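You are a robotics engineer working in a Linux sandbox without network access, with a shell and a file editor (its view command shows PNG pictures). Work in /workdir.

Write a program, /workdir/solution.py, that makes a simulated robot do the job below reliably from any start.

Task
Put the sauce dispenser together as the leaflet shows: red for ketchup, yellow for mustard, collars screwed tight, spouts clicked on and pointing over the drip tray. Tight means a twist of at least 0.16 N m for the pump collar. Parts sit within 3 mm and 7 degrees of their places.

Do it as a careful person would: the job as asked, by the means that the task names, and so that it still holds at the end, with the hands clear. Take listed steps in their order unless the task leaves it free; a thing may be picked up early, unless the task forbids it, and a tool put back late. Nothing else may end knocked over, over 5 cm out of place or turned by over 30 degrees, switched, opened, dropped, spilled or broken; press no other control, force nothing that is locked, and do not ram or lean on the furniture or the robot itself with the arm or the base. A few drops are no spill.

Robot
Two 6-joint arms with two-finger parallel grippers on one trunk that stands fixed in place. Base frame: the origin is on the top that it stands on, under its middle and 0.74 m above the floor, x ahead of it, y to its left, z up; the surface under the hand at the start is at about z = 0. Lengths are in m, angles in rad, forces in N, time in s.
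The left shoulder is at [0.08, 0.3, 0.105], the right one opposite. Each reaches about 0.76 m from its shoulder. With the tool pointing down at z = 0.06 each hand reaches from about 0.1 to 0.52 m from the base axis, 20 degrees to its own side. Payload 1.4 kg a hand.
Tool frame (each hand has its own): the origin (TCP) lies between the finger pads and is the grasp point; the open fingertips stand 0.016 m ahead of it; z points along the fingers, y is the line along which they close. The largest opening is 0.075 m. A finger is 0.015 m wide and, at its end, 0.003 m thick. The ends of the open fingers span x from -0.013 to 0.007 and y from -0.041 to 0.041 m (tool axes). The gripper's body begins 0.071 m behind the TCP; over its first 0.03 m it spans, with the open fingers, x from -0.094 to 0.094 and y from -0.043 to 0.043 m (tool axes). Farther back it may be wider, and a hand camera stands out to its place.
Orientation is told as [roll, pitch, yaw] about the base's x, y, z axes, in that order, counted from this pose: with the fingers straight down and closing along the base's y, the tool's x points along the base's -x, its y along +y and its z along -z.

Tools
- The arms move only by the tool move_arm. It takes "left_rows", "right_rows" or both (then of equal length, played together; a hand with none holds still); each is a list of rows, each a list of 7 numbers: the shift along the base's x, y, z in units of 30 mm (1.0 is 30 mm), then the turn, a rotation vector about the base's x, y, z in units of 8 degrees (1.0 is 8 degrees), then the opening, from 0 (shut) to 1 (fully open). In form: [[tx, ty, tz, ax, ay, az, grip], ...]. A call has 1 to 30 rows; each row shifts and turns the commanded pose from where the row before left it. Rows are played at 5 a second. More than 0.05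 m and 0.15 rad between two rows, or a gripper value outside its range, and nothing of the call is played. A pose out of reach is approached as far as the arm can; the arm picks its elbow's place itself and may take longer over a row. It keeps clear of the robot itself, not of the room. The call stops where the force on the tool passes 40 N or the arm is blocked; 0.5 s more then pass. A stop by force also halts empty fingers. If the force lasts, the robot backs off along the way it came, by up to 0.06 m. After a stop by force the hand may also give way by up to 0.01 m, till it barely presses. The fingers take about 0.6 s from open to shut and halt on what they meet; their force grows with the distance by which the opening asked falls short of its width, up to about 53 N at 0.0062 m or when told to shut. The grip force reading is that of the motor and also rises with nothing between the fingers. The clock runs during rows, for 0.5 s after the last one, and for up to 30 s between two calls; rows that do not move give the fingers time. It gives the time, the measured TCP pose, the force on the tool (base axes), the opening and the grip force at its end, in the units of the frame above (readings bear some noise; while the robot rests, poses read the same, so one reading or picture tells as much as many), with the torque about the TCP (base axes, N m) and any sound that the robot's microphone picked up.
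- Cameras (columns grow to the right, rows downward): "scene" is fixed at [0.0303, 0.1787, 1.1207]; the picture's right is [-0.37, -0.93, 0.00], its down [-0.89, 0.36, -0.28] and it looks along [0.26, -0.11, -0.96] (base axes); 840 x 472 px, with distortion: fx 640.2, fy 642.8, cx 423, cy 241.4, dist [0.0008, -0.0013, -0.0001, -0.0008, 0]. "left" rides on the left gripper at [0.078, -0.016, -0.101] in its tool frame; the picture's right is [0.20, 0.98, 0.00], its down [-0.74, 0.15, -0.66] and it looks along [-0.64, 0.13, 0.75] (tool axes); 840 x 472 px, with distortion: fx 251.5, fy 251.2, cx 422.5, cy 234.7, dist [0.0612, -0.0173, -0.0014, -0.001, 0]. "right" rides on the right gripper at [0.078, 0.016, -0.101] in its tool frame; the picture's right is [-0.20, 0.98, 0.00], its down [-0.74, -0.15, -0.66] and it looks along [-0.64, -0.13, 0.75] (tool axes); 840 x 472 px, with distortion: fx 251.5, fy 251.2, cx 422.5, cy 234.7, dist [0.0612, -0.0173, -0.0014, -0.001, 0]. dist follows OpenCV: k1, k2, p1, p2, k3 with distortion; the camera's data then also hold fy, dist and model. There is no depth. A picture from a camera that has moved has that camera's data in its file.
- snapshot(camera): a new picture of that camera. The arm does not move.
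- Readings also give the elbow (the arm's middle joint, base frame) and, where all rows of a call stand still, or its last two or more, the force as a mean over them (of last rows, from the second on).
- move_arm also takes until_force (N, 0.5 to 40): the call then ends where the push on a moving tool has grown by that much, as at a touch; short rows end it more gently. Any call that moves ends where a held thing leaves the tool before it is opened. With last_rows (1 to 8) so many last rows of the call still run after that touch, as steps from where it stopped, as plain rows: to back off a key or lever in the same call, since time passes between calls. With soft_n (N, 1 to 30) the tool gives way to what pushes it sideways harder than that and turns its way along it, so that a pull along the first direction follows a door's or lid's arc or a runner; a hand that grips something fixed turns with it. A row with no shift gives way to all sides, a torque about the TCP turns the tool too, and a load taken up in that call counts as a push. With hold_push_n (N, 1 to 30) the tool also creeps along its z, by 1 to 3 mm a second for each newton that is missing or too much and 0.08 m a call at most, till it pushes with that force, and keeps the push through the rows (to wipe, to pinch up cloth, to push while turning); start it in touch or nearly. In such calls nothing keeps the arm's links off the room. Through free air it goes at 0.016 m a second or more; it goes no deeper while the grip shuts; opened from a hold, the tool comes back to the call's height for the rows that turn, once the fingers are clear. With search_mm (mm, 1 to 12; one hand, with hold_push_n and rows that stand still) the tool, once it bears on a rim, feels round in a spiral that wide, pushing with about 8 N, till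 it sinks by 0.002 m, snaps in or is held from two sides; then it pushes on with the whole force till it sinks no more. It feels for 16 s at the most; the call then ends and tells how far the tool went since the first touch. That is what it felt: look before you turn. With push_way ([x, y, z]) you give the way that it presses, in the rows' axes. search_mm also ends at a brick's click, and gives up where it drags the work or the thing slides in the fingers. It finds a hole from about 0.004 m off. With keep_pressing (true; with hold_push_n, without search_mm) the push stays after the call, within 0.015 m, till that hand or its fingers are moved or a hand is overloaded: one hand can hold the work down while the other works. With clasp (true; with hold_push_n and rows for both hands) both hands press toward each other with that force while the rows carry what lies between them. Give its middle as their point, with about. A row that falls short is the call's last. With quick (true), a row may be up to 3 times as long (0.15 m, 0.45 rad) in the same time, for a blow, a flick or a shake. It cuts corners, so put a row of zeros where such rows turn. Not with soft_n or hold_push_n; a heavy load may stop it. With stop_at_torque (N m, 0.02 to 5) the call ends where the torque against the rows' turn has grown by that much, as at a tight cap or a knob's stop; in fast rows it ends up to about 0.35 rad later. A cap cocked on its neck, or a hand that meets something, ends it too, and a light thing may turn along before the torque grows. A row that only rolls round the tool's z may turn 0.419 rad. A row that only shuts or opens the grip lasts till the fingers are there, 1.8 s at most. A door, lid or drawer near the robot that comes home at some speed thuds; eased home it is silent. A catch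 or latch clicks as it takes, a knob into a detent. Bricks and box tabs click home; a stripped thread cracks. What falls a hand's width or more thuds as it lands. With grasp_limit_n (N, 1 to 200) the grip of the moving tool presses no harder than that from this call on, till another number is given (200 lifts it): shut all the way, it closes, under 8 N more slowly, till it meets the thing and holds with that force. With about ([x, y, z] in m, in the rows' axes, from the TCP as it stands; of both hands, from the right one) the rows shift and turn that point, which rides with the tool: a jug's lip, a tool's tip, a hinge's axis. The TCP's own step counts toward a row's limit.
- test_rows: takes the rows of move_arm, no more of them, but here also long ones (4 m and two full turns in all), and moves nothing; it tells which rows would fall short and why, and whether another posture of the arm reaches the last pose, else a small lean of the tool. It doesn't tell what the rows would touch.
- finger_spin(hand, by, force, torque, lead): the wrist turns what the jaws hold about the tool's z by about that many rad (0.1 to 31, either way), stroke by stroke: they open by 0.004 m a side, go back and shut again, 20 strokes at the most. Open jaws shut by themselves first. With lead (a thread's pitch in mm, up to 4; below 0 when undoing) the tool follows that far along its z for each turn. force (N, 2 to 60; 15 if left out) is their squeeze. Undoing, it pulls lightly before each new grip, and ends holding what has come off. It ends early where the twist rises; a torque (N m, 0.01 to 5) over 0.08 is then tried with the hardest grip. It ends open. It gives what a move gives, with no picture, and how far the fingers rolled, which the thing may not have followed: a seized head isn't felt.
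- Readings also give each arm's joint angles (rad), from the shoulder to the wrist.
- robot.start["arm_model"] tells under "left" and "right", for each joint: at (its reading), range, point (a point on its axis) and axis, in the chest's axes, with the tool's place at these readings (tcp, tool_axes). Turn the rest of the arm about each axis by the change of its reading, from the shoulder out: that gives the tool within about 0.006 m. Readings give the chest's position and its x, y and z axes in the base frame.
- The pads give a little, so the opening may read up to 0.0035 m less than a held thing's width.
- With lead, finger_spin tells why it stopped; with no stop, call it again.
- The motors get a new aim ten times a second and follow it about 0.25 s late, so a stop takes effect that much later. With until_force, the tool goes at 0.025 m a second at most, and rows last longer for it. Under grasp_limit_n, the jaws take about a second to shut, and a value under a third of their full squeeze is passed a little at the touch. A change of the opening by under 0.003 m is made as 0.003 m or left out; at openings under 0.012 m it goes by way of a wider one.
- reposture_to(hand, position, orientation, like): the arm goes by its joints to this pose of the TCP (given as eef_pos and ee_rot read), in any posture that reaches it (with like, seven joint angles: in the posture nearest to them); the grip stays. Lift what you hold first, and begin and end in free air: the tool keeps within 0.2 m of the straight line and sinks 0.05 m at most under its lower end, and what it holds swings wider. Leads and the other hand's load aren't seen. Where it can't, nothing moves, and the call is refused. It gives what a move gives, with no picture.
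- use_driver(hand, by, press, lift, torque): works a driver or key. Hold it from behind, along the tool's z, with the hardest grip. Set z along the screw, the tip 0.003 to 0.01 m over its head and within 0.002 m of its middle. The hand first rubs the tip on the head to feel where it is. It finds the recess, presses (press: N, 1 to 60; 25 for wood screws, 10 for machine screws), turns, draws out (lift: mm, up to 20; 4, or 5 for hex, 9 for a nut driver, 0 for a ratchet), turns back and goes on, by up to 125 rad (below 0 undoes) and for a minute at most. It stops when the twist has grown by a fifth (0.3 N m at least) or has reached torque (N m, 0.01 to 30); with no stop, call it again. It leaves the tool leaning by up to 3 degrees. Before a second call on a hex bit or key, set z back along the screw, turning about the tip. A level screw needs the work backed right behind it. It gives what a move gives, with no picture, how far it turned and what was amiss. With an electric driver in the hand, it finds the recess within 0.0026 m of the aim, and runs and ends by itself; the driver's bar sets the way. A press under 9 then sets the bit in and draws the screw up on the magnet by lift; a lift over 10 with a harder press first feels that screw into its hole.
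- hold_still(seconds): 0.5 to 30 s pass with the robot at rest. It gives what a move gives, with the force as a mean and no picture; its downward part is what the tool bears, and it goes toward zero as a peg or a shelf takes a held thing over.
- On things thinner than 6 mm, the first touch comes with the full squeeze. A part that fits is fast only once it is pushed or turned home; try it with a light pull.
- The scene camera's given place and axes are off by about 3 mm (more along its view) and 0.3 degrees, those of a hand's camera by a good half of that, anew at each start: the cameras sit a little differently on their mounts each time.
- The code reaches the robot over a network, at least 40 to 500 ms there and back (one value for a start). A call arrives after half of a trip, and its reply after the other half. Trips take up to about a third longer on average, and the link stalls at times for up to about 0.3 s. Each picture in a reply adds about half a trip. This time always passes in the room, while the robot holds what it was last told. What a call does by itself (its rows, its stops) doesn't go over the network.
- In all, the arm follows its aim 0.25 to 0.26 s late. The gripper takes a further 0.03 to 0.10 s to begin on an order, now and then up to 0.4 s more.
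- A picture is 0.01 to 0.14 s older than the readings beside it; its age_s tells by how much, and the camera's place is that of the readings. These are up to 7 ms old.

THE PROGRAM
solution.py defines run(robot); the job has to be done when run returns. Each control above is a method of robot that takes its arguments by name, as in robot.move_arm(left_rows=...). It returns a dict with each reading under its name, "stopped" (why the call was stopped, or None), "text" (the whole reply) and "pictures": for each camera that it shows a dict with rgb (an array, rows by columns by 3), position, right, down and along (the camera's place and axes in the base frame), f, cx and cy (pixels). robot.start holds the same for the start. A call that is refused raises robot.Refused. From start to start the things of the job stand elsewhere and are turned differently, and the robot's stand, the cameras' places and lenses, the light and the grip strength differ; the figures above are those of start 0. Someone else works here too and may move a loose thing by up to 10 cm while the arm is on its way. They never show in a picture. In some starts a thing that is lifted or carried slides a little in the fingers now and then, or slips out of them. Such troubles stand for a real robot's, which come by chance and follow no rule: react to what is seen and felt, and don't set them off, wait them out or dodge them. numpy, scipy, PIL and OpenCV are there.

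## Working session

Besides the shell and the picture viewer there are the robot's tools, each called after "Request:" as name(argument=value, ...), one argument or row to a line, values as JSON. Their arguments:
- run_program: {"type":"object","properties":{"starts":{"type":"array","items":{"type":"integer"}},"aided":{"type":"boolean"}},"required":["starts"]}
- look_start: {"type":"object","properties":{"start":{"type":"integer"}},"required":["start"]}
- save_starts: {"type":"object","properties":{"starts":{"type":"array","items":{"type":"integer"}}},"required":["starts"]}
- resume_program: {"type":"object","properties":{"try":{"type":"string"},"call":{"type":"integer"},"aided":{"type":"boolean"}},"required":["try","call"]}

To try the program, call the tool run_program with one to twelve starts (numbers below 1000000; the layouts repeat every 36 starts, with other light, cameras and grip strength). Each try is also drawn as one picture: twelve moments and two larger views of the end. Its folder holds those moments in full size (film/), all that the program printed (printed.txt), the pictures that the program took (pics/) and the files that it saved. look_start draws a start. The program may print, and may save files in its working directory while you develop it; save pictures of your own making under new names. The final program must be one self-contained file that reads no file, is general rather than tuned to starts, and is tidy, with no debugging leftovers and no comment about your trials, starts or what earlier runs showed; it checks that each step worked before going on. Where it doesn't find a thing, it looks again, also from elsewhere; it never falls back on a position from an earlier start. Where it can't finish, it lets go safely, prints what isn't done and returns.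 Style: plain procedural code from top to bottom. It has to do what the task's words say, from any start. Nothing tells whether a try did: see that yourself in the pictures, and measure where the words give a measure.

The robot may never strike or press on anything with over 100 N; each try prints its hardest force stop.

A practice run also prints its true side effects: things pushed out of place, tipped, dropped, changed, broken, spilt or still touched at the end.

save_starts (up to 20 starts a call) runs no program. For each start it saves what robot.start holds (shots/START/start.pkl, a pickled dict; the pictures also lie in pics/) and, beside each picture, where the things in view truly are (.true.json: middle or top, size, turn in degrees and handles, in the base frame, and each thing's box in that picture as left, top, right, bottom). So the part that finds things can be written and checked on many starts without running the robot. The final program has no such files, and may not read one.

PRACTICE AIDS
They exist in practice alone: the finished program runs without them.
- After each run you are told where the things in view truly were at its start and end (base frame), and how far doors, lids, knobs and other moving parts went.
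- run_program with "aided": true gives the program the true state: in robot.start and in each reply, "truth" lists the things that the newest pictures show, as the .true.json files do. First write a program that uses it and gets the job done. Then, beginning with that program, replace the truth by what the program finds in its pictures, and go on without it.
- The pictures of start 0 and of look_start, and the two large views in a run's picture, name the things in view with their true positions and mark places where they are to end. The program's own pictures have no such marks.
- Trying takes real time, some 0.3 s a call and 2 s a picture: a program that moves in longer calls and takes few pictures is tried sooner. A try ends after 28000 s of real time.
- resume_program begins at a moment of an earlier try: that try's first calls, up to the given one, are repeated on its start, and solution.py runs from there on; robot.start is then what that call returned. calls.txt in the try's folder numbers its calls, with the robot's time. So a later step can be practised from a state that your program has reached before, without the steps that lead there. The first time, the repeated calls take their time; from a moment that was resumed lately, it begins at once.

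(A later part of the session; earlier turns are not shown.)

```bash
cd /workdir && cp -r src old/src_051 && sed -n '/screwing a collar down/,$p' src/j_handle.py; grep -h "twist\|tight" runs/051_start13[2-4]/dbg.txt | cut -c1-200 | head -40
```

```text
# ---------------------------------------------------------------- screwing a collar down

SCREW_OPENING, PITCH = 68 * MM, 3 * MM


def plan_strokes(collar, place):
    """The hand, the hold and the angles about the neck that give a long stroke."""
    angles, best = np.arange(-360, 360, 5) * DEG, None
    low, high = (S.dispenser.T @ seat_of("collar", place) @ shift(z=z) @ turn("z", angles[:72]) for z in (0, 11 * MM))
    for hand in SIDE:
        for hold in PARTS["collar"].holds[::2]:
            cost = np.max([strain(hand, tools, SCREW_OPENING, collar) for tools in (low @ hold, high @ hold)], axis=0)
            cost = np.tile(cost, 2)
            for count in (25, 21, 17, 13, 9, 6):
                worst = np.lib.stride_tricks.sliding_window_view(cost, count).max(1)
                total = worst.min() + 25 / count + 0.5 * np.arccos(-hold[2, 2]) ** 2
                if np.isfinite(total) and (best is None or total < best.cost):
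                    best = SimpleNamespace(cost=total, hand=hand, hold=hold, angles=angles[worst.argmin():][:count])
    need(best, "no hand can turn the collar")
    return best


def is_tight(hand, hold, idle):
    """Twists the collar with the full grip. True if it resists well beyond the idle torque of a free stroke."""
    set_grip(hand, 0)
    for _ in range(5):
        before = tool_now(hand)
        neck = shift(*(before @ inv(hold))[:3, 3])
        resync(hand)
        if not send(hand, leading(hand, joints_for(hand, neck @ turn("z", [-0.055]) @ inv(neck) @ before))):
            break
        gave, twist = -difference(tool_now(hand), before)[5], S.reply[hand + "_torque"][2]
        log("  twist", round(gave, 3), twist, idle)  #DEV
        if twist > max(idle, 0.1) + 0.3:
            return True
        if gave > 0.04 and twist < idle + 0.1:
            break
    return False


def screw_down(place):
    """Turns the collar clockwise in strokes. The light grip is a clutch: it slips rather than strip the thread."""
    collar = fitted("collar", place)
    plan = plan_strokes(collar, place)
    hand, angles = plan.hand, plan.angles
    log("SCREW", hand, round(np.arccos(-plan.hold[2, 2]) / DEG), angles[[0, -1]] / DEG, round(plan.cost, 2))  #DEV
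    seat = S.dispenser.T @ seat_of("collar", place)

    def upright():
        return shift(z=max(collar.T[2, 3] - seat[2, 3], 0)) @ seat

    def tools(angles):
        return upright() @ turn("z", angles) @ plan.hold

    def measure():
        view, before = take_bearings(hand, place, collar), collar.T
        match = fit_near(view, collar, upright(), upright(), [0.5, 0.5, 2, 1, 1, 0.01])
        mark("screw", view)  #DEV
        log("  collar", round(match, 2), round((collar.T[2, 3] - seat[2, 3]) / MM, 1), D.bear[:9], brief(truth_of(collar)))  #DEV
        collar.T = collar.T if match > 0.35 else before
        collar.seat = inv(S.dispenser.T) @ collar.T
        need(match > 0.35, "the collar can't be seen on its neck")
        find_rod(view, place)
        return collar.T[2, 3] - seat[2, 3]

    make_way(hand, *tools(angles))
    ready_fingers(hand, SCREW_OPENING)
    half = len(angles) // 2
    go_to(hand, stand_off(hand, tools(angles[half]), collar))
    measure()
    need(glide(hand, tools(angles[half])), "the hand can't get to the collar")
    back, smooth, tight, idle = angles[half:], True, False, []
    for stroke in range(int(2000 * DEG / np.ptp(angles))):
        follow(hand, joints_for(hand, tools(back[1::2])))
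        if stroke % 3 == 0:
            settle(hand, tools(angles[-1]), 3 * MM)
            measure()
        settle(hand, tools(angles[-1]), 1.5 * MM)
        set_grip(hand, 0, 12)
        need(abs(S.opening[hand] - PARTS["collar"].width) < 5 * MM, "the fingers missed the collar")
        if not smooth or collar.T[2, 3] - seat[2, 3] < 2.5 * MM:
            tight = is_tight(hand, plan.hold, np.median(idle or 0.1))
            if tight:
                break
            set_grip(hand, 0, 12)
        resync(hand)
        smooth = send(hand, leading(hand, joints_for(hand, tools(angles[-2::-1]))) + push_command(hand, np.zeros(3), 3))
        idle.append(S.reply[hand + "_torque"][2])
        smooth = smooth and idle[-1] < 0.2
        log("  stroke", round(S.reply[hand + "_grasp_force"], 1), S.reply[hand + "_torque"], S.reply[hand + "_force"])  #DEV
        relax(hand)
        set_grip(hand, SCREW_OPENING)
        collar.T, back = shift(z=-PITCH * np.ptp(angles) / (2 * np.pi)) @ collar.T, angles
    relax(hand)
    set_grip(hand, SCREW_OPENING)
    follow(hand, joints_for(hand, tools(angles[-2:half - 1:-1] if tight else angles[1:half + 1])))
    back_off(hand)
    need(tight and measure() < 4 * MM, "the collar isn't screwed down tight")
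    collar.T, collar.seat = seat, seat_of("collar", place)


# ---------------------------------------------------------------- aiming a spout

def views_onto(part):
    """Pictures that may show a fitted part, with bearings taken: the scene camera's, then the hands' from place after place."""
    for hand in SIDE:
        park(hand)
    view = look("scene")
    motion, match = refine(view, [S.dispenser], S.dispenser.T, [3, 3, 0.1, 0.1, 0.1, 2])
    if match > 0.45:
        view.T = inv(motion) @ view.T
        yield view
    for hand in sorted(SIDE, key=lambda hand: abs(norm(part.T[:3, 3] - base_of(hand)) - 0.45)):
        S.slack[hand] = np.eye(4)
        for q in lookouts(hand, middle_of(part)):
            if travel(hand, q):
                yield take_bearings(hand, part.place)
        park(hand)


def measure_aim(spout):
    """By what angle a fitted spout is turned from pointing straight over the tray."""
    seat = S.dispenser.T @ seat_of("spout", spout.place)
    for view in views_onto(spout):
        before = spout.T
        seen = find_nozzle(view, spout) > 0.3 and fit_near(view, spout, spout.T, spout.T, [1.5, 1.5, 1, 0.5, 0.5, 4]) > 0.55
        angle, spout.T = heading(inv(seat) @ spout.T), before
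        log("  aim", view.camera, seen, round(angle / DEG, 1), brief(truth_of(spout)), brief(truth_of(S.dispenser))), mark("aim", view)  #DEV
        if seen:
            spout.T, spout.seat = seat @ turn("z", angle), seat_of("spout", spout.place) @ turn("z", angle)
            return angle
    raise Setback("the spout can't be seen on its rod")


def turn_spout(spout, angle):
    """Turns a fitted spout by the angle, or as far as a hand can in one hold."""
    take, plans = options(spout, spout.T, 0), []
    for most in (30, 20, 12, 6):
        goal = spout.T @ turn("z", np.clip(angle, -most * DEG, most * DEG))
        plans.append(cheapest(spout, take, options(spout, goal, 0), goal))
        plans[-1].cost += 10 * max(abs(angle) - most * DEG, 0)
    plan = S.plan = min(plans, key=lambda plan: plan.cost)
    need(np.isfinite(plan.cost), "no hand can turn the spout")
    hand, opening = plan.hand, opening_at(plan.hand, spout, plan.take)
    log("TURN", hand, round(plan.cost, 2), round(np.arccos(-plan.take[2, 2]) / DEG), round(angle / DEG, 1), round(heading(inv(spout.T) @ plan.goal) / DEG))  #DEV
    make_way(hand, plan.take, plan.put)
    ready_fingers(hand, opening)
    go_to(hand, stand_off(hand, plan.take, spout))
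    for _ in range(2):
        take_bearings(hand, spout.place)
        miss = settle(hand, plan.take)
    need(miss < 3.5 * MM, "the hand can't get to the spout")
    set_grip(hand, 0, 25)
    glide(hand, plan.put, 4 * MM)
    settle(hand, plan.put, tries=2)
    log("  turned", difference(tool_now(hand), plan.put) / [MM, MM, MM, DEG, DEG, DEG], S.reply[hand + "_force"], S.reply[hand + "_torque"])  #DEV
    lean_back(hand, plan.goal, inv(plan.put) @ plan.goal)
    set_grip(hand, opening)
    spout.T = plan.goal
    back_off(hand)


def aim_spouts():
    """Turns the fitted spouts on their rods till they point over the tray."""
    spouts = [thing for thing in S.things if thing.state == "fitted" and thing.kind == "spout"]
    for _ in range(8):
        angle, spout = max(((measure_aim(spout), spout) for spout in spouts), key=lambda aim: abs(aim[0]))
        if abs(angle) < 3.5 * DEG:
            return
        turn_spout(spout, -angle)
    raise Setback("a spout doesn't point over the tray")
[627 894s]   twist 0.039 0.1 0.08
[628 895s]   twist 0.038 0.06 0.08
[629 896s]   twist 0.038 0.09 0.08
[630 897s]   twist 0.041 0.1 0.08
[641 919s]   twist 0.042 0.11 0.08499999999999999
[653 942s]   twist 0.025 0.23 0.09
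[654 943s]   twist 0.025 0.22 0.09
[655 944s]   twist 0.021 0.24 0.09
[656 945s]   twist 0.019 0.26 0.09
[657 946s]   twist 0.017 0.27 0.09
[669 969s]   twist 0.007 0.48 0.08499999999999999
[831 1243s]   twist 0.036 0.1 0.09
[832 1244s]   twist 0.037 0.07 0.09
[833 1245s]   twist 0.038 0.08 0.09
[834 1246s]   twist 0.039 0.09 0.09
[835 1247s]   twist 0.038 0.05 0.09
[846 1270s]   twist 0.041 0.06 0.09
[859 1293s]   twist 0.031 0.08 0.09
[860 1294s]   twist 0.037 0.07 0.09
[861 1295s]   twist 0.026 0.22 0.09
[862 1296s]   twist 0.012 0.33 0.09
[863 1297s]   twist 0.012 0.37 0.09
[875 1320s]   twist 0.004 0.53 0.09
[699 1027s]   twist 0.051 0.11 0.09
[710 1048s]   twist 0.048 0.09 0.09
[722 1069s]   twist 0.045 0.06 0.09
[737 1094s]   twist 0.051 0.1 0.095
[748 1116s]   twist 0.056 0.06 0.09
[761 1138s]   twist 0.008 0.72 0.09
[928 1424s]   twist 0.044 0.06 0.08499999999999999
[941 1448s]   twist 0.043 0.12 0.09
[956 1474s]   twist 0.026 0.35 0.08499999999999999
[957 1475s]   twist 0.011 0.5 0.08499999999999999
[532 797s]   twist 0.043 0.11 0.1
[544 818s]   twist 0.047 0.08 0.1
[556 840s]   twist 0.017 0.33 0.09
[557 841s]   twist 0.012 0.38 0.09
[558 842s]   twist 0.002 0.48 0.09
[692 1069s]   twist 0.054 0.11 0.06
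[702 1089s]   twist 0.039 0.09 0.065
```

Request:
run_program(
  starts=[138,139,140,141,142,143,144,145,146],
  aided=true,
)

```text
start 138: the program ran to its end; ended at 1673 s after 1005 calls; force stops 0; side effects: none; picture: runs/052_start138/film.png
truly, at the start (base frame, m): sauce dispenser middle [0.192, -0.048, 0.052], turned -84.0 degrees; drip tray middle [0.536, 0.099, 0.011], turned 89.0 degrees; pump barrel middle [0.498, 0.385, 0.049], turned -139.0 degrees; valve ball middle [0.42, -0.078, 0.01], turned 114.0 degrees; pump spring middle [0.531, 0.302, 0.02], turned -57.0 degrees; pump plunger middle [0.456, -0.415, 0.04], turned -63.0 degrees; pump barrel middle [0.445, 0.049, 0.049], turned 3.0 degrees; valve ball middle [0.534, -0.136, 0.01], turned 155.0 degrees; pump spring middle [0.432, -0.154, 0.02], turned 118.0 degrees; pump plunger middle [0.213, 0.129, 0.04], turned -107.0 degrees; pump collar middle [0.332, 0.398, 0.02], turned 119.0 degrees; pump spout middle [0.404, 0.221, 0.015], turned -77.0 degrees; pump collar middle [0.359, -0.245, 0.02], turned -23.0 degrees; pump spout middle [0.347, 0.045, 0.015], turned 146.0 degrees; ball rest middle [0.48, -0.26, 0.007], turned -90.0 degrees; leaflet middle [0.725, 0.045, 0.133], turned -90.0 degrees
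truly, at the end (base frame, m): sauce dispenser middle [0.192, -0.048, 0.052], turned -84.0 degrees; drip tray middle [0.14, -0.055, 0.015], turned 96.0 degrees; pump plunger middle [0.218, 0.015, 0.135], turned 22.0 degrees; pump collar middle [0.218, 0.015, 0.112], turned 36.0 degrees; pump spout middle [0.183, 0.011, 0.178], turned -84.0 degrees; pump collar middle [0.23, -0.104, 0.112], turned 15.0 degrees; pump spout middle [0.194, -0.108, 0.178], turned -84.0 degrees
Setback: the spring is no longer where it was
The dispenser is put together.

start 139: the program ran to its end; ended at 1422 s after 928 calls; force stops 0; side effects: none; picture: runs/052_start139/film.png
truly, at the start (base frame, m): sauce dispenser middle [0.232, 0.162, 0.052], turned -179.0 degrees; drip tray middle [0.441, 0.279, 0.011], turned 73.0 degrees; pump barrel middle [0.511, 0.484, 0.049], turned 63.0 degrees; valve ball middle [0.407, -0.09, 0.01], turned 89.0 degrees; pump spring middle [0.433, 0.122, 0.02], turned 156.0 degrees; pump plunger middle [0.25, 0.003, 0.04], turned 6.0 degrees; pump barrel middle [0.327, -0.033, 0.049], turned 59.0 degrees; valve ball middle [0.539, 0.091, 0.01], turned 118.0 degrees; pump spring middle [0.446, 0.061, 0.02], turned -146.0 degrees; pump plunger middle [0.269, 0.29, 0.04], turned 6.0 degrees; pump collar middle [0.295, 0.56, 0.02], turned -11.0 degrees; pump spout middle [0.29, 0.388, 0.015], turned 17.0 degrees; pump collar middle [0.462, -0.312, 0.02], turned 109.0 degrees; pump spout middle [0.265, -0.247, 0.015], turned 150.0 degrees; ball rest middle [0.48, -0.16, 0.007], turned -90.0 degrees; leaflet middle [0.712, 0.053, 0.133], turned -91.0 degrees
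truly, at the end (base frame, m): sauce dispenser middle [0.232, 0.162, 0.052], turned -179.0 degrees; drip tray middle [0.231, 0.214, 0.015], turned 0.0 degrees; pump plunger middle [0.293, 0.132, 0.135], turned 2.0 degrees; pump plunger middle [0.173, 0.13, 0.135], turned -64.0 degrees; pump collar middle [0.293, 0.132, 0.112], turned -93.0 degrees; pump spout middle [0.293, 0.167, 0.178], turned 180.0 degrees; pump collar middle [0.173, 0.13, 0.112], turned 180.0 degrees; pump spout middle [0.173, 0.165, 0.178], turned -180.0 degrees
The dispenser is put together.

start 140: the program ran to its end; ended at 1496 s after 902 calls; force stops 0; side effects: none; picture: runs/052_start140/film.png
truly, at the start (base frame, m): sauce dispenser middle [0.2, 0.045, 0.052], turned 13.0 degrees; drip tray middle [0.502, 0.451, 0.011], turned -32.0 degrees; pump barrel middle [0.49, 0.24, 0.049], turned -101.0 degrees; valve ball middle [0.469, -0.054, 0.01], turned -156.0 degrees; pump spring middle [0.466, 0.345, 0.02], turned -61.0 degrees; pump plunger middle [0.269, -0.103, 0.04], turned -44.0 degrees; pump barrel middle [0.397, -0.024, 0.049], turned -135.0 degrees; valve ball middle [0.547, -0.329, 0.01], turned 135.0 degrees; pump spring middle [0.342, -0.107, 0.02], turned -134.0 degrees; pump plunger middle [0.423, 0.173, 0.04], turned -125.0 degrees; pump collar middle [0.365, 0.242, 0.02], turned -82.0 degrees; pump spout middle [0.492, 0.063, 0.015], turned 41.0 degrees; pump collar middle [0.357, -0.221, 0.02], turned 119.0 degrees; pump spout middle [0.553, -0.135, 0.015], turned 171.0 degrees; ball rest middle [0.48, -0.26, 0.007], turned -90.0 degrees; leaflet middle [0.704, 0.086, 0.133], turned -93.0 degrees
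truly, at the end (base frame, m): sauce dispenser middle [0.2, 0.045, 0.052], turned 13.0 degrees; drip tray middle [0.213, -0.006, 0.015], turned 13.0 degrees; pump plunger middle [0.135, 0.062, 0.135], turned -13.0 degrees; pump plunger middle [0.252, 0.089, 0.135], turned -148.0 degrees; pump collar middle [0.135, 0.063, 0.112], turned -142.0 degrees; pump spout middle [0.143, 0.028, 0.178], turned 13.0 degrees; pump collar middle [0.252, 0.089, 0.112], turned 168.0 degrees; pump spout middle [0.259, 0.055, 0.178], turned 12.0 degrees
Setback: the spring is no longer where it was
The dispenser is put together.

start 141: the program ran to its end; ended at 1972 s after 1181 calls; force stops 0; side effects: none; picture: runs/052_start141/film.png
truly, at the start (base frame, m): sauce dispenser middle [0.232, 0.063, 0.052], turned -45.0 degrees; drip tray middle [0.271, 0.208, 0.011], turned 136.0 degrees; pump barrel middle [0.112, -0.075, 0.049], turned -149.0 degrees; valve ball middle [0.56, 0.016, 0.01], turned -69.0 degrees; pump spring middle [0.426, 0.124, 0.02], turned 42.0 degrees; pump plunger middle [0.395, -0.109, 0.04], turned -12.0 degrees; pump barrel middle [0.323, -0.124, 0.049], turned 44.0 degrees; valve ball middle [0.595, -0.169, 0.01], turned -177.0 degrees; pump spring middle [0.402, -0.002, 0.02], turned -94.0 degrees; pump plunger middle [0.1, 0.02, 0.04], turned -173.0 degrees; pump collar middle [0.158, 0.369, 0.02], turned -172.0 degrees; pump spout middle [-0.072, 0.082, 0.015], turned 98.0 degrees; pump collar middle [0.445, -0.185, 0.02], turned 76.0 degrees; pump spout middle [0.475, 0.074, 0.015], turned 159.0 degrees; leaflet middle [0.473, 0.317, 0.133], turned -44.0 degrees; ball rest middle [0.523, -0.057, 0.007], turned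 -45.0 degrees
truly, at the end (base frame, m): sauce dispenser middle [0.232, 0.063, 0.052], turned -45.0 degrees; drip tray middle [0.195, 0.026, 0.015], turned 135.0 degrees; pump plunger middle [0.212, 0.127, 0.135], turned 24.0 degrees; pump plunger middle [0.297, 0.043, 0.135], turned -52.0 degrees; pump collar middle [0.297, 0.043, 0.112], turned -54.0 degrees; pump spout middle [-0.137, 0.081, 0.015], turned 100.0 degrees; pump collar middle [0.212, 0.127, 0.112], turned 132.0 degrees; pump spout middle [0.475, 0.074, 0.015], turned 159.0 degrees; leaflet middle [0.473, 0.317, 0.133], turned -44.0 degrees; utensil crock middle [0.078, 0.757, 0.085], turned -49.0 degrees
Setback: the spring won't go into its place
Setback: the plunger slipped out of the fingers
Setback: no hand can reach the plunger
Setback: the plunger is no longer where it was
Setback: no free way for the arm
Setback: the spout is no longer where it was
Setback: no free way for the arm
Setback: no free way for the arm
Setback: no free way for the arm
Setback: no free way for the arm
Setback: no free way for the arm
Setback: no free way for the arm
Not done: spout (red), spout (yellow)

start 142: the program ran to its end; ended at 509 s after 310 calls; force stops 0; side effects: none; picture: runs/052_start142/film.png
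truly, at the start (base frame, m): sauce dispenser middle [0.256, 0.42, 0.052], turned -91.0 degrees; drip tray middle [0.38, 0.706, 0.011], turned 29.0 degrees; pump barrel middle [0.21, 0.739, 0.049], turned 154.0 degrees; valve ball middle [0.135, 0.165, 0.01], turned 154.0 degrees; pump spring middle [0.107, 0.459, 0.02], turned 108.0 degrees; pump plunger middle [0.349, -0.001, 0.04], turned 2.0 degrees; pump barrel middle [0.398, 0.344, 0.049], turned 49.0 degrees; valve ball middle [0.253, 0.115, 0.01], turned 60.0 degrees; pump spring middle [0.194, 0.204, 0.02], turned -116.0 degrees; pump plunger middle [0.212, 0.586, 0.04], turned 87.0 degrees; pump collar middle [0.405, 0.474, 0.02], turned 155.0 degrees; pump spout middle [0.183, 0.657, 0.015], turned 95.0 degrees; pump collar middle [0.34, 0.224, 0.02], turned -175.0 degrees; pump spout middle [0.111, 0.053, 0.015], turned -45.0 degrees; leaflet middle [0.571, 0.34, 0.133], turned -89.0 degrees; ball rest middle [0.38, 0.09, 0.007], turned -90.0 degrees
truly, at the end (base frame, m): sauce dispenser middle [0.255, 0.42, 0.052], turned -91.0 degrees; drip tray middle [0.204, 0.42, 0.015], turned 88.0 degrees; pump barrel middle [0.285, 0.359, 0.078], turned 96.0 degrees; pump plunger middle [0.349, -0.001, 0.04], turned 2.0 degrees; pump barrel middle [0.289, 0.48, 0.078], turned 76.0 degrees; pump spring middle [0.194, 0.204, 0.02], turned -116.0 degrees; pump plunger middle [0.212, 0.586, 0.04], turned 87.0 degrees; pump collar middle [0.405, 0.474, 0.02], turned 155.0 degrees; pump spout middle [0.183, 0.657, 0.015], turned 95.0 degrees; pump collar middle [0.34, 0.224, 0.02], turned -175.0 degrees; pump spout middle [0.111, 0.053, 0.015], turned -45.0 degrees
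Setback: no free way for the arm
Setback: no free way for the arm
Setback: no free way for the arm
Setback: no free way for the arm
Setback: no free way for the arm
Setback: no free way for the arm
Setback: no free way for the arm
Setback: no free way for the arm
Not done: spring (red), spring (yellow), plunger (red), plunger (yellow), collar (red), collar (yellow), spout (red), spout (yellow)

start 143: the program ran to its end; ended at 1316 s after 908 calls; force stops 0; side effects: none; picture: runs/052_start143/film.png
truly, at the start (base frame, m): sauce dispenser middle [0.374, 0.132, 0.052], turned -50.0 degrees; drip tray middle [0.553, 0.165, 0.011], turned -91.0 degrees; pump barrel middle [0.292, 0.515, 0.049], turned -45.0 degrees; valve ball middle [0.479, -0.2, 0.024], turned -3.0 degrees; pump spring middle [0.196, 0.205, 0.02], turned -134.0 degrees; pump plunger middle [0.206, -0.103, 0.04], turned -172.0 degrees; pump barrel middle [0.402, -0.089, 0.049], turned -76.0 degrees; valve ball middle [0.531, -0.137, 0.01], turned -78.0 degrees; pump spring middle [0.545, -0.032, 0.02], turned 166.0 degrees; pump plunger middle [0.612, 0.44, 0.04], turned 168.0 degrees; pump collar middle [0.414, 0.477, 0.02], turned -91.0 degrees; pump spout middle [0.385, 0.354, 0.015], turned -18.0 degrees; pump collar middle [0.443, -0.283, 0.02], turned -60.0 degrees; pump spout middle [0.304, -0.183, 0.015], turned -105.0 degrees; ball rest middle [0.471, -0.157, 0.007], turned -89.0 degrees; leaflet middle [0.71, 0.104, 0.133], turned -94.0 degrees
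truly, at the end (base frame, m): sauce dispenser middle [0.374, 0.132, 0.052], turned -51.0 degrees; drip tray middle [0.334, 0.098, 0.015], turned -50.0 degrees; pump plunger middle [0.36, 0.198, 0.135], turned -122.0 degrees; pump plunger middle [0.436, 0.106, 0.135], turned 132.0 degrees; pump collar middle [0.36, 0.198, 0.112], turned -140.0 degrees; pump spout middle [0.334, 0.175, 0.178], turned -49.0 degrees; pump collar middle [0.436, 0.106, 0.112], turned -16.0 degrees; pump spout middle [0.41, 0.082, 0.178], turned -48.0 degrees
The dispenser is put together.

start 144: the program ran to its end; ended at 1691 s after 1170 calls; force stops 0; side effects: none; picture: runs/052_start144/film.png
truly, at the start (base frame, m): sauce dispenser middle [0.396, 0.134, 0.052], turned 85.0 degrees; drip tray middle [0.473, 0.344, 0.011], turned -3.0 degrees; pump barrel middle [0.54, 0.259, 0.049], turned -147.0 degrees; valve ball middle [0.519, 0.075, 0.01], turned -111.0 degrees; pump spring middle [0.258, 0.087, 0.02], turned -92.0 degrees; pump plunger middle [0.524, -0.046, 0.04], turned 95.0 degrees; pump barrel middle [0.305, -0.194, 0.049], turned 51.0 degrees; valve ball middle [0.395, -0.306, 0.01], turned -9.0 degrees; pump spring middle [0.187, -0.01, 0.02], turned 145.0 degrees; pump plunger middle [0.517, 0.028, 0.04], turned 177.0 degrees; pump collar middle [0.331, 0.485, 0.02], turned -11.0 degrees; pump spout middle [0.174, 0.399, 0.015], turned 13.0 degrees; pump collar middle [0.388, -0.233, 0.02], turned -86.0 degrees; pump spout middle [0.507, -0.301, 0.015], turned 32.0 degrees; ball rest middle [0.48, -0.16, 0.007], turned -90.0 degrees; leaflet middle [0.695, 0.19, 0.133], turned -91.0 degrees
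truly, at the end (base frame, m): sauce dispenser middle [0.396, 0.134, 0.052], turned 85.0 degrees; drip tray middle [0.449, 0.128, 0.015], turned -95.0 degrees; pump plunger middle [0.36, 0.077, 0.135], turned 118.0 degrees; pump plunger middle [0.369, 0.197, 0.135], turned -139.0 degrees; pump collar middle [0.36, 0.077, 0.112], turned -32.0 degrees; pump spout middle [0.395, 0.074, 0.178], turned 86.0 degrees; pump collar middle [0.37, 0.196, 0.112], turned -49.0 degrees; pump spout middle [0.405, 0.194, 0.178], turned 86.0 degrees
Setback: the collar is no longer where it was
Setback: the spout can't be lined up
Setback: no room to set the spout down
Setback: the fingers missed the spout
The dispenser is put together.

start 145: the program ran to its end; ended at 1820 s after 1044 calls; force stops 0; side effects: none; picture: runs/052_start145/film.png
truly, at the start (base frame, m): sauce dispenser middle [0.203, -0.05, 0.052], turned 3.0 degrees; drip tray middle [0.489, 0.21, 0.011], turned -96.0 degrees; pump barrel middle [0.4, -0.025, 0.049], turned -90.0 degrees; valve ball middle [0.473, -0.127, 0.01], turned 130.0 degrees; pump spring middle [0.21, 0.142, 0.02], turned -147.0 degrees; pump plunger middle [0.318, -0.433, 0.04], turned -14.0 degrees; pump barrel middle [0.484, 0.025, 0.049], turned 82.0 degrees; valve ball middle [0.392, -0.307, 0.01], turned 149.0 degrees; pump spring middle [0.513, -0.06, 0.02], turned 76.0 degrees; pump plunger middle [0.413, 0.087, 0.04], turned -171.0 degrees; pump collar middle [0.173, 0.383, 0.02], turned 145.0 degrees; pump spout middle [0.335, 0.185, 0.015], turned 62.0 degrees; pump collar middle [0.395, -0.125, 0.02], turned 44.0 degrees; pump spout middle [0.198, -0.236, 0.015], turned -32.0 degrees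; ball rest middle [0.43, -0.31, 0.007], turned -90.0 degrees; leaflet middle [0.658, -0.066, 0.133], turned -91.0 degrees
truly, at the end (base frame, m): sauce dispenser middle [0.203, -0.05, 0.052], turned 3.0 degrees; drip tray middle [0.206, -0.103, 0.015], turned 3.0 degrees; pump plunger middle [0.142, -0.022, 0.135], turned 89.0 degrees; pump plunger middle [0.262, -0.015, 0.135], turned 171.0 degrees; pump collar middle [0.262, -0.015, 0.112], turned -112.0 degrees; pump spout middle [0.143, -0.057, 0.178], turned 2.0 degrees; pump collar middle [0.142, -0.022, 0.112], turned 108.0 degrees; pump spout middle [0.264, -0.05, 0.178], turned 3.0 degrees; ball rest middle [0.43, -0.31, 0.007], turned -90.0 degrees
Setback: the spout slipped out of the fingers
The dispenser is put together.

start 146: the program ran to its end; ended at 1261 s after 816 calls; force stops 0; side effects: none; picture: runs/052_start146/film.png
truly, at the start (base frame, m): sauce dispenser middle [0.273, 0.333, 0.052], turned -92.0 degrees; drip tray middle [0.326, 0.67, 0.011], turned 89.0 degrees; pump barrel middle [0.428, 0.368, 0.049], turned 97.0 degrees; valve ball middle [0.385, -0.064, 0.01], turned 117.0 degrees; pump spring middle [0.29, 0.519, 0.02], turned -116.0 degrees; pump plunger middle [0.146, 0.418, 0.04], turned 174.0 degrees; pump barrel middle [0.47, -0.003, 0.049], turned -79.0 degrees; valve ball middle [0.28, 0.135, 0.01], turned -170.0 degrees; pump spring middle [0.402, 0.237, 0.02], turned 176.0 degrees; pump plunger middle [0.371, 0.514, 0.04], turned -26.0 degrees; pump collar middle [0.025, 0.561, 0.02], turned 24.0 degrees; pump spout middle [0.091, 0.704, 0.015], turned -69.0 degrees; pump collar middle [0.313, -0.066, 0.02], turned 34.0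 degrees; pump spout middle [0.073, 0.146, 0.015], turned -114.0 degrees; leaflet middle [0.623, 0.328, 0.133], turned -90.0 degrees; yellow mustard refill middle [0.63, -0.3, 0.13], turned -85.0 degrees
truly, at the end (base frame, m): sauce dispenser middle [0.273, 0.333, 0.052], turned -92.0 degrees; drip tray middle [0.222, 0.333, 0.015], turned 87.0 degrees; pump plunger middle [0.306, 0.392, 0.135], turned 110.0 degrees; pump plunger middle [0.302, 0.271, 0.135], turned -43.0 degrees; pump collar middle [0.306, 0.392, 0.112], turned -69.0 degrees; pump spout middle [0.271, 0.394, 0.178], turned -94.0 degrees; pump collar middle [0.303, 0.272, 0.112], turned 82.0 degrees; pump spout middle [0.267, 0.271, 0.178], turned -90.0 degrees
The dispenser is put together.
```

```bash
cd /workdir && cat src/f_plan.py; tail -n 22 runs/052_start142/dbg.txt | cut -c1-200
```

```text
# ---------------------------------------------------------------- keeping clear

CELL, MAP_CORNER, MAP_SIZE = 0.01, np.array([0, -0.9, 0.005]), (100, 180, 36)
VOXELS = np.stack(np.indices(MAP_SIZE), -1) * CELL + MAP_CORNER
SURFACE_BALLS = {kind: np.insert(outline(kind, np.array([1, 0.3, 0.5]))[0][::5], 3, 2 * MM, axis=1) for kind in SHAPES}


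def gap_to_things(centres, radii, skip=None):
    """For each ball, the gap to the nearest thing on the table; gaps over 6 cm aren't told apart."""
    radii = np.broadcast_to(radii, centres.shape[:-1])
    cells = np.clip(np.round((centres - MAP_CORNER) / CELL).astype(int), 0, np.subtract(MAP_SIZE, 1))
    gap = S.room[tuple(np.moveaxis(cells, -1, 0))] + norm(centres - MAP_CORNER - cells * CELL, axis=-1) - CELL - radii
    for thing in S.things:
        near = norm(centres - middle_of(thing), axis=-1) < RADIUS[thing.kind] + radii + 0.06
        if thing is not skip and thing.state != "held" and near.any():
            gap[near] = np.minimum(gap[near], distance_to(thing.kind, apply(inv(thing.T), centres[near])) - radii[near])
    return np.minimum(gap, 0.06)


def gap_between(centres, radii, others, other_radii):
    squares = (centres ** 2).sum(-1)[..., None] - 2 * centres @ np.swapaxes(others, -1, -2) + (others ** 2).sum(-1)[..., None, :]
    return (np.sqrt(np.maximum(squares, 0)) - radii[:, None] - other_radii).min((-1, -2))


def gap_to_arm(hand, q, centres, radii, count=None):
    """The gap between balls and the given arm, or its first so many balls."""
    others, sizes = arm_balls(hand, q, hand_balls(hand, FULL_OPENING))
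    return gap_between(centres, radii, others[:count], sizes[:count])


def gap_to_other_arm(hand, q, centres, radii):
    """The gap between an arm's balls and the other arm at q, less a margin; the forearm needs a wide one."""
    margins = np.full(len(radii), 25 * MM)
    margins[len(LINK_BALLS[0]):ARM_BALL_COUNT - 1] = 70 * MM
    return gap_to_arm(OTHER[hand], q, centres, radii + margins)


def clearance(hand, q, opening, skip=None, other_arm=False, at_work=False):
    """For each row of joint readings, the least gap between the arm (with what it holds) and all else.

    at_work, what it holds is left out, and the nearness of the table counts for less.
    """
    on_tool, held = hand_balls(hand, opening), S.held[hand]
    on_tool[2 * len(FINGER_BALLS):, 3] += 5 * MM
    if held and not at_work:
        on_tool = np.vstack([on_tool, np.c_[apply(held.in_hand, SURFACE_BALLS[held.kind][:, :3]), SURFACE_BALLS[held.kind][:, 3]]])
    centres, radii = arm_balls(hand, q, on_tool)
    gap = gap_between(centres[:, ARM_BALL_COUNT:], radii[ARM_BALL_COUNT:], centres[:, :6], radii[:6] + 15 * MM)
    if other_arm:
        gap = np.minimum(gap, gap_to_other_arm(hand, S.q[OTHER[hand]], centres, radii))
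    centres, radii = centres[:, 2:], radii[2:]
    gap = np.minimum(gap, gap_between(centres, radii, TRUNK_BALLS[:, :3], TRUNK_BALLS[:, 3] + 8 * MM))
    gap = np.minimum(gap, gap_to_arm(OTHER[hand], S.q[OTHER[hand]], centres, radii + 40 * MM, 2))
    over_table = (centres[..., 2] - radii + 2 * MM) * (4 if at_work else 1)
    return np.minimum(gap, np.minimum(over_table, gap_to_things(centres, radii, skip)).min(1))


def leg(a, b):
    return np.linspace(a, b, int(abs((b - a) * [1.5, 1.5, 1, 0.7, 0.6, 0.4]).max() / 0.04) + 2)


TUCKED = np.array([0, -0.75, 1.75, 1.2, 0, 0])
JOINT_LIFTS = np.pad([[0, 0], [-0.15, 0], [-0.2, 0.15], [-0.35, 0], [-0.45, 0.35], [-0.6, 0], [0, -0.3], [-0.2, -0.4], [-0.8, 0.4],
                      [-1, 0.3], [-1.3, 0.6]], ((0, 0), (1, 3)))
TOOL_LIFTS = shift(*np.array([[0, 0, 30], [0, 0, 60], [0, 0, 95], [0, 0, 130], [-50, 0, 20], [-50, 0, 70],
                              [30, 0, 120], [-30, 0, 120], [0, 30, 120], [0, -30, 120]]).T * MM)


def ways_out(hand, q):
    """Joint readings that may lie in freer air than q."""
    lifted = joints_for(hand, TOOL_LIFTS @ tool_at(hand, q))
    return np.clip(np.vstack([q + JOINT_LIFTS, lifted[joint_room(lifted) > 0], np.r_[q[0], TUCKED[1:]]]),
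                   np.minimum(JOINT_LOW + 0.05, q), np.maximum(JOINT_HIGH - 0.05, q))


def drop_risk(hand, q):
    """A part is best carried low, and well within reach."""
    place = tool_at(hand, q)[:, :3, 3] - base_of(hand)
    return 5 * place[:, 2] + 10 * np.maximum(norm(place[:, :2], axis=1) - 0.45, 0)


def find_path(hand, goal):
    """Joint readings that lead to the goal through free air, or None."""
    start = S.q[hand]
    ends = np.array([start, goal])
    places, gaps = tool_at(hand, ends)[:, :3, 3], clearance(hand, ends, S.opening[hand], other_arm=True)
    gaps[1] = max(gaps[1], -4 * MM)
    outs, ins = ways_out(hand, start), ways_out(hand, goal)
    costs = norm(outs - start, axis=1)[:, None] + norm(outs[:, None] - ins, axis=2) + norm(ins - goal, axis=1)
    if S.held[hand]:
        costs += drop_risk(hand, outs)[:, None] + drop_risk(hand, ins)
    pairs = [(outs[k // len(ins)], ins[k % len(ins)]) for k in np.argsort(costs, axis=None)]
    for margin in (30 * MM, 15 * MM, 6 * MM, 2 * MM):
        checked = {}

        def free(a, b):
            key = a.tobytes() + b.tobytes()
            if key not in checked:
                path = leg(a, b)
                away = norm(tool_at(hand, path)[:, None, :3, 3] - places, axis=2)
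                needed = np.minimum(margin, (gaps - 3 * MM + away * margin / 0.12).min(1))
                checked[key] = (clearance(hand, path, S.opening[hand], other_arm=True) >= needed).all()
            return checked[key]

        for a, b in pairs:
            if free(start, a) and free(b, goal) and free(a, b):
                return [a, b, goal]
    return None


def travel(hand, goal):
    """Takes the arm to the given joint readings, round what is in the way; gently if it carries something."""
    resync(hand)
    corners_of_path = find_path(hand, goal) if joint_room(goal) > -0.03 else None
    if corners_of_path is None:
        return False
    path, before = [], S.q[hand]
    for q in corners_of_path:
        if norm(q - before) > 1e-6:
            count = len(leg(before, q)) // 2 + 2 if S.held[hand] else 2
            path += [before + (q - before) * share for share in (*np.linspace(0.06, 0.94, count), 1)]
            before = q
    arrived = not path or follow(hand, path)
    S.synced[hand] = False  # the command drifts in long, fast moves
    return arrived


SWINGS = (0.9, 0.5, 1.3, 0, -0.4)


def tucked(hand, swing):
    return TUCKED + [swing * SIDE[hand], 0, 0, 0, 0, 0]


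def park(hand, swings=SWINGS):
    """Folds the arm up, out of the other one's and the scene camera's way."""
    for swing in swings:
        for goal in tucked(hand, swing) - [np.zeros(6), [0, 0, 0, 0.7, 0, 0]]:  # the latter holds the hand over tall things
            if abs(S.q[hand] - goal).max() < 0.1:
                return True
            if clearance(hand, goal[None], S.opening[hand], other_arm=True)[0] > 30 * MM and travel(hand, goal):
                return True
    return False


def make_way(hand, *tools):
    """Parks the other arm where it leaves this one room for the given tool poses."""
    other, balls = OTHER[hand], arm_balls(hand, joints_for(hand, np.array(tools)), hand_balls(hand, FULL_OPENING))
    park(other, sorted(SWINGS + (1.7,), key=lambda swing: -min(gap_to_other_arm(hand, tucked(other, swing), *balls).min(), 45 * MM)))
[282 449s]   lifted 17.4 held 0.77 0.77 [-0.511 -0.127  0.415 -0.034 -0.084  0.   ] err [-2.3  1.6 33.4]
[290 460s]   lined 1 1 0.6 bear 0.78 [-0.038  0.231 -0.271 -0.064 -0.257  0.172] held 0.77 0.77 [-0.511 -0.127  0.415 -0.034 -0.084  0.   ] rel (array([-0.8,  0. ,  1.7]), 25)
[291 460s]   NOTE move_arm None heard: thud
[293 464s]   mouth 0.86 bear 0.80 [-0.117 -0.075 -0.828 -0.015 -0.287  0.15 ]
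[293 464s] DONE ball yellow
[294 464s] PICK spring left 2.67 tilt 30 30 at [-0.152 -0.153] to [0.289 0.483 0.108] 
[295 466s] SETBACK no free way for the arm
[296 466s] PICK spring left 3.12 tilt 57 57 at [-0.152 -0.153] to [0.289 0.483 0.108] 
[297 470s] SETBACK no free way for the arm
[298 470s] PICK spring left 3.37 tilt 48 48 at [-0.152 -0.153] to [0.289 0.483 0.108] 
[299 476s] SETBACK no free way for the arm
[300 476s] PICK spring left 3.46 tilt 54 54 at [-0.152 -0.153] to [0.289 0.483 0.108] 
[301 485s] SETBACK no free way for the arm
[302 485s] PICK spring left 3.75 tilt 30 30 at [-0.152 -0.153] to [0.289 0.483 0.108] 
[303 489s] SETBACK no free way for the arm
[304 489s] PICK spring left 4.39 tilt 57 57 at [-0.152 -0.153] to [0.289 0.483 0.108] 
[305 494s] SETBACK no free way for the arm
[306 494s] PICK spring left 4.71 tilt 51 51 at [-0.152 -0.153] to [0.289 0.483 0.108] 
[307 500s] SETBACK no free way for the arm
[308 500s] PICK spring left 5.3 tilt 24 24 at [-0.152 -0.153] to [0.289 0.483 0.108] 
[309 504s] SETBACK no free way for the arm
[310 509s] cpu 108 rss 425
```

```bash
cd /workdir && cat src/f_plan.py
```

```text
# ---------------------------------------------------------------- keeping clear

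CELL, MAP_CORNER, MAP_SIZE = 0.01, np.array([0, -0.9, 0.005]), (100, 180, 36)
VOXELS = np.stack(np.indices(MAP_SIZE), -1) * CELL + MAP_CORNER
SURFACE_BALLS = {kind: np.insert(outline(kind, np.array([1, 0.3, 0.5]))[0][::5], 3, 2 * MM, axis=1) for kind in SHAPES}


def gap_to_things(centres, radii, skip=None):
    """For each ball, the gap to the nearest thing on the table; gaps over 6 cm aren't told apart."""
    radii = np.broadcast_to(radii, centres.shape[:-1])
    cells = np.clip(np.round((centres - MAP_CORNER) / CELL).astype(int), 0, np.subtract(MAP_SIZE, 1))
    gap = S.room[tuple(np.moveaxis(cells, -1, 0))] + norm(centres - MAP_CORNER - cells * CELL, axis=-1) - CELL - radii
    for thing in S.things:
        near = norm(centres - middle_of(thing), axis=-1) < RADIUS[thing.kind] + radii + 0.06
        if thing is not skip and thing.state != "held" and near.any():
            gap[near] = np.minimum(gap[near], distance_to(thing.kind, apply(inv(thing.T), centres[near])) - radii[near])
    return np.minimum(gap, 0.06)


def gap_between(centres, radii, others, other_radii):
    squares = (centres ** 2).sum(-1)[..., None] - 2 * centres @ np.swapaxes(others, -1, -2) + (others ** 2).sum(-1)[..., None, :]
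    return (np.sqrt(np.maximum(squares, 0)) - radii[:, None] - other_radii).min((-1, -2))


def gap_to_arm(hand, q, centres, radii, count=None):
    """The gap between balls and the given arm, or its first so many balls."""
    others, sizes = arm_balls(hand, q, hand_balls(hand, FULL_OPENING))
    return gap_between(centres, radii, others[:count], sizes[:count])


def gap_to_other_arm(hand, q, centres, radii):
    """The gap between an arm's balls and the other arm at q, less a margin; the forearm needs a wide one."""
    margins = np.full(len(radii), 25 * MM)
    margins[len(LINK_BALLS[0]):ARM_BALL_COUNT - 1] = 70 * MM
    return gap_to_arm(OTHER[hand], q, centres, radii + margins)


def clearance(hand, q, opening, skip=None, other_arm=False, at_work=False):
    """For each row of joint readings, the least gap between the arm (with what it holds) and all else.

    at_work, what it holds is left out, and the nearness of the table counts for less.
    """
    on_tool, held = hand_balls(hand, opening), S.held[hand]
    on_tool[2 * len(FINGER_BALLS):, 3] += 5 * MM
    if held and not at_work:
        on_tool = np.vstack([on_tool, np.c_[apply(held.in_hand, SURFACE_BALLS[held.kind][:, :3]), SURFACE_BALLS[held.kind][:, 3]]])
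    centres, radii = arm_balls(hand, q, on_tool)
    gap = gap_between(centres[:, ARM_BALL_COUNT:], radii[ARM_BALL_COUNT:], centres[:, :6], radii[:6] + 15 * MM)
    if other_arm:
        gap = np.minimum(gap, gap_to_other_arm(hand, S.q[OTHER[hand]], centres, radii))
    centres, radii = centres[:, 2:], radii[2:]
    gap = np.minimum(gap, gap_between(centres, radii, TRUNK_BALLS[:, :3], TRUNK_BALLS[:, 3] + 8 * MM))
    gap = np.minimum(gap, gap_to_arm(OTHER[hand], S.q[OTHER[hand]], centres, radii + 40 * MM, 2))
    over_table = (centres[..., 2] - radii + 2 * MM) * (4 if at_work else 1)
    return np.minimum(gap, np.minimum(over_table, gap_to_things(centres, radii, skip)).min(1))


def leg(a, b):
    return np.linspace(a, b, int(abs((b - a) * [1.5, 1.5, 1, 0.7, 0.6, 0.4]).max() / 0.04) + 2)


TUCKED = np.array([0, -0.75, 1.75, 1.2, 0, 0])
JOINT_LIFTS = np.pad([[0, 0], [-0.15, 0], [-0.2, 0.15], [-0.35, 0], [-0.45, 0.35], [-0.6, 0], [0, -0.3], [-0.2, -0.4], [-0.8, 0.4],
                      [-1, 0.3], [-1.3, 0.6]], ((0, 0), (1, 3)))
TOOL_LIFTS = shift(*np.array([[0, 0, 30], [0, 0, 60], [0, 0, 95], [0, 0, 130], [-50, 0, 20], [-50, 0, 70],
                              [30, 0, 120], [-30, 0, 120], [0, 30, 120], [0, -30, 120]]).T * MM)


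def ways_out(hand, q):
    """Joint readings that may lie in freer air than q."""
    lifted = joints_for(hand, TOOL_LIFTS @ tool_at(hand, q))
    return np.clip(np.vstack([q + JOINT_LIFTS, lifted[joint_room(lifted) > 0], np.r_[q[0], TUCKED[1:]]]),
                   np.minimum(JOINT_LOW + 0.05, q), np.maximum(JOINT_HIGH - 0.05, q))


def drop_risk(hand, q):
    """A part is best carried low, and well within reach."""
    place = tool_at(hand, q)[:, :3, 3] - base_of(hand)
    return 5 * place[:, 2] + 10 * np.maximum(norm(place[:, :2], axis=1) - 0.45, 0)


def find_path(hand, goal):
    """Joint readings that lead to the goal through free air, or None."""
    start = S.q[hand]
    ends = np.array([start, goal])
    places, gaps = tool_at(hand, ends)[:, :3, 3], clearance(hand, ends, S.opening[hand], other_arm=True)
    gaps[1] = max(gaps[1], -4 * MM)
    outs, ins = ways_out(hand, start), ways_out(hand, goal)
    costs = norm(outs - start, axis=1)[:, None] + norm(outs[:, None] - ins, axis=2) + norm(ins - goal, axis=1)
    if S.held[hand]:
        costs += drop_risk(hand, outs)[:, None] + drop_risk(hand, ins)
    pairs = [(outs[k // len(ins)], ins[k % len(ins)]) for k in np.argsort(costs, axis=None)]
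    for margin in (30 * MM, 15 * MM, 6 * MM, 2 * MM):
        checked = {}

        def free(a, b):
            key = a.tobytes() + b.tobytes()
            if key not in checked:
                path = leg(a, b)
                away = norm(tool_at(hand, path)[:, None, :3, 3] - places, axis=2)
                needed = np.minimum(margin, (gaps - 3 * MM + away * margin / 0.12).min(1))
                checked[key] = (clearance(hand, path, S.opening[hand], other_arm=True) >= needed).all()
            return checked[key]

        for a, b in pairs:
            if free(start, a) and free(b, goal) and free(a, b):
                return [a, b, goal]
    return None


def travel(hand, goal):
    """Takes the arm to the given joint readings, round what is in the way; gently if it carries something."""
    resync(hand)
    corners_of_path = find_path(hand, goal) if joint_room(goal) > -0.03 else None
    if corners_of_path is None:
        return False
    path, before = [], S.q[hand]
    for q in corners_of_path:
        if norm(q - before) > 1e-6:
            count = len(leg(before, q)) // 2 + 2 if S.held[hand] else 2
            path += [before + (q - before) * share for share in (*np.linspace(0.06, 0.94, count), 1)]
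            before = q
    arrived = not path or follow(hand, path)
    S.synced[hand] = False  # the command drifts in long, fast moves
    return arrived


SWINGS = (0.9, 0.5, 1.3, 0, -0.4)


def tucked(hand, swing):
    return TUCKED + [swing * SIDE[hand], 0, 0, 0, 0, 0]


def park(hand, swings=SWINGS):
    """Folds the arm up, out of the other one's and the scene camera's way."""
    for swing in swings:
        for goal in tucked(hand, swing) - [np.zeros(6), [0, 0, 0, 0.7, 0, 0]]:  # the latter holds the hand over tall things
            if abs(S.q[hand] - goal).max() < 0.1:
                return True
            if clearance(hand, goal[None], S.opening[hand], other_arm=True)[0] > 30 * MM and travel(hand, goal):
                return True
    return False


def make_way(hand, *tools):
    """Parks the other arm where it leaves this one room for the given tool poses."""
    other, balls = OTHER[hand], arm_balls(hand, joints_for(hand, np.array(tools)), hand_balls(hand, FULL_OPENING))
    park(other, sorted(SWINGS + (1.7,), key=lambda swing: -min(gap_to_other_arm(hand, tucked(other, swing), *balls).min(), 45 * MM)))
```

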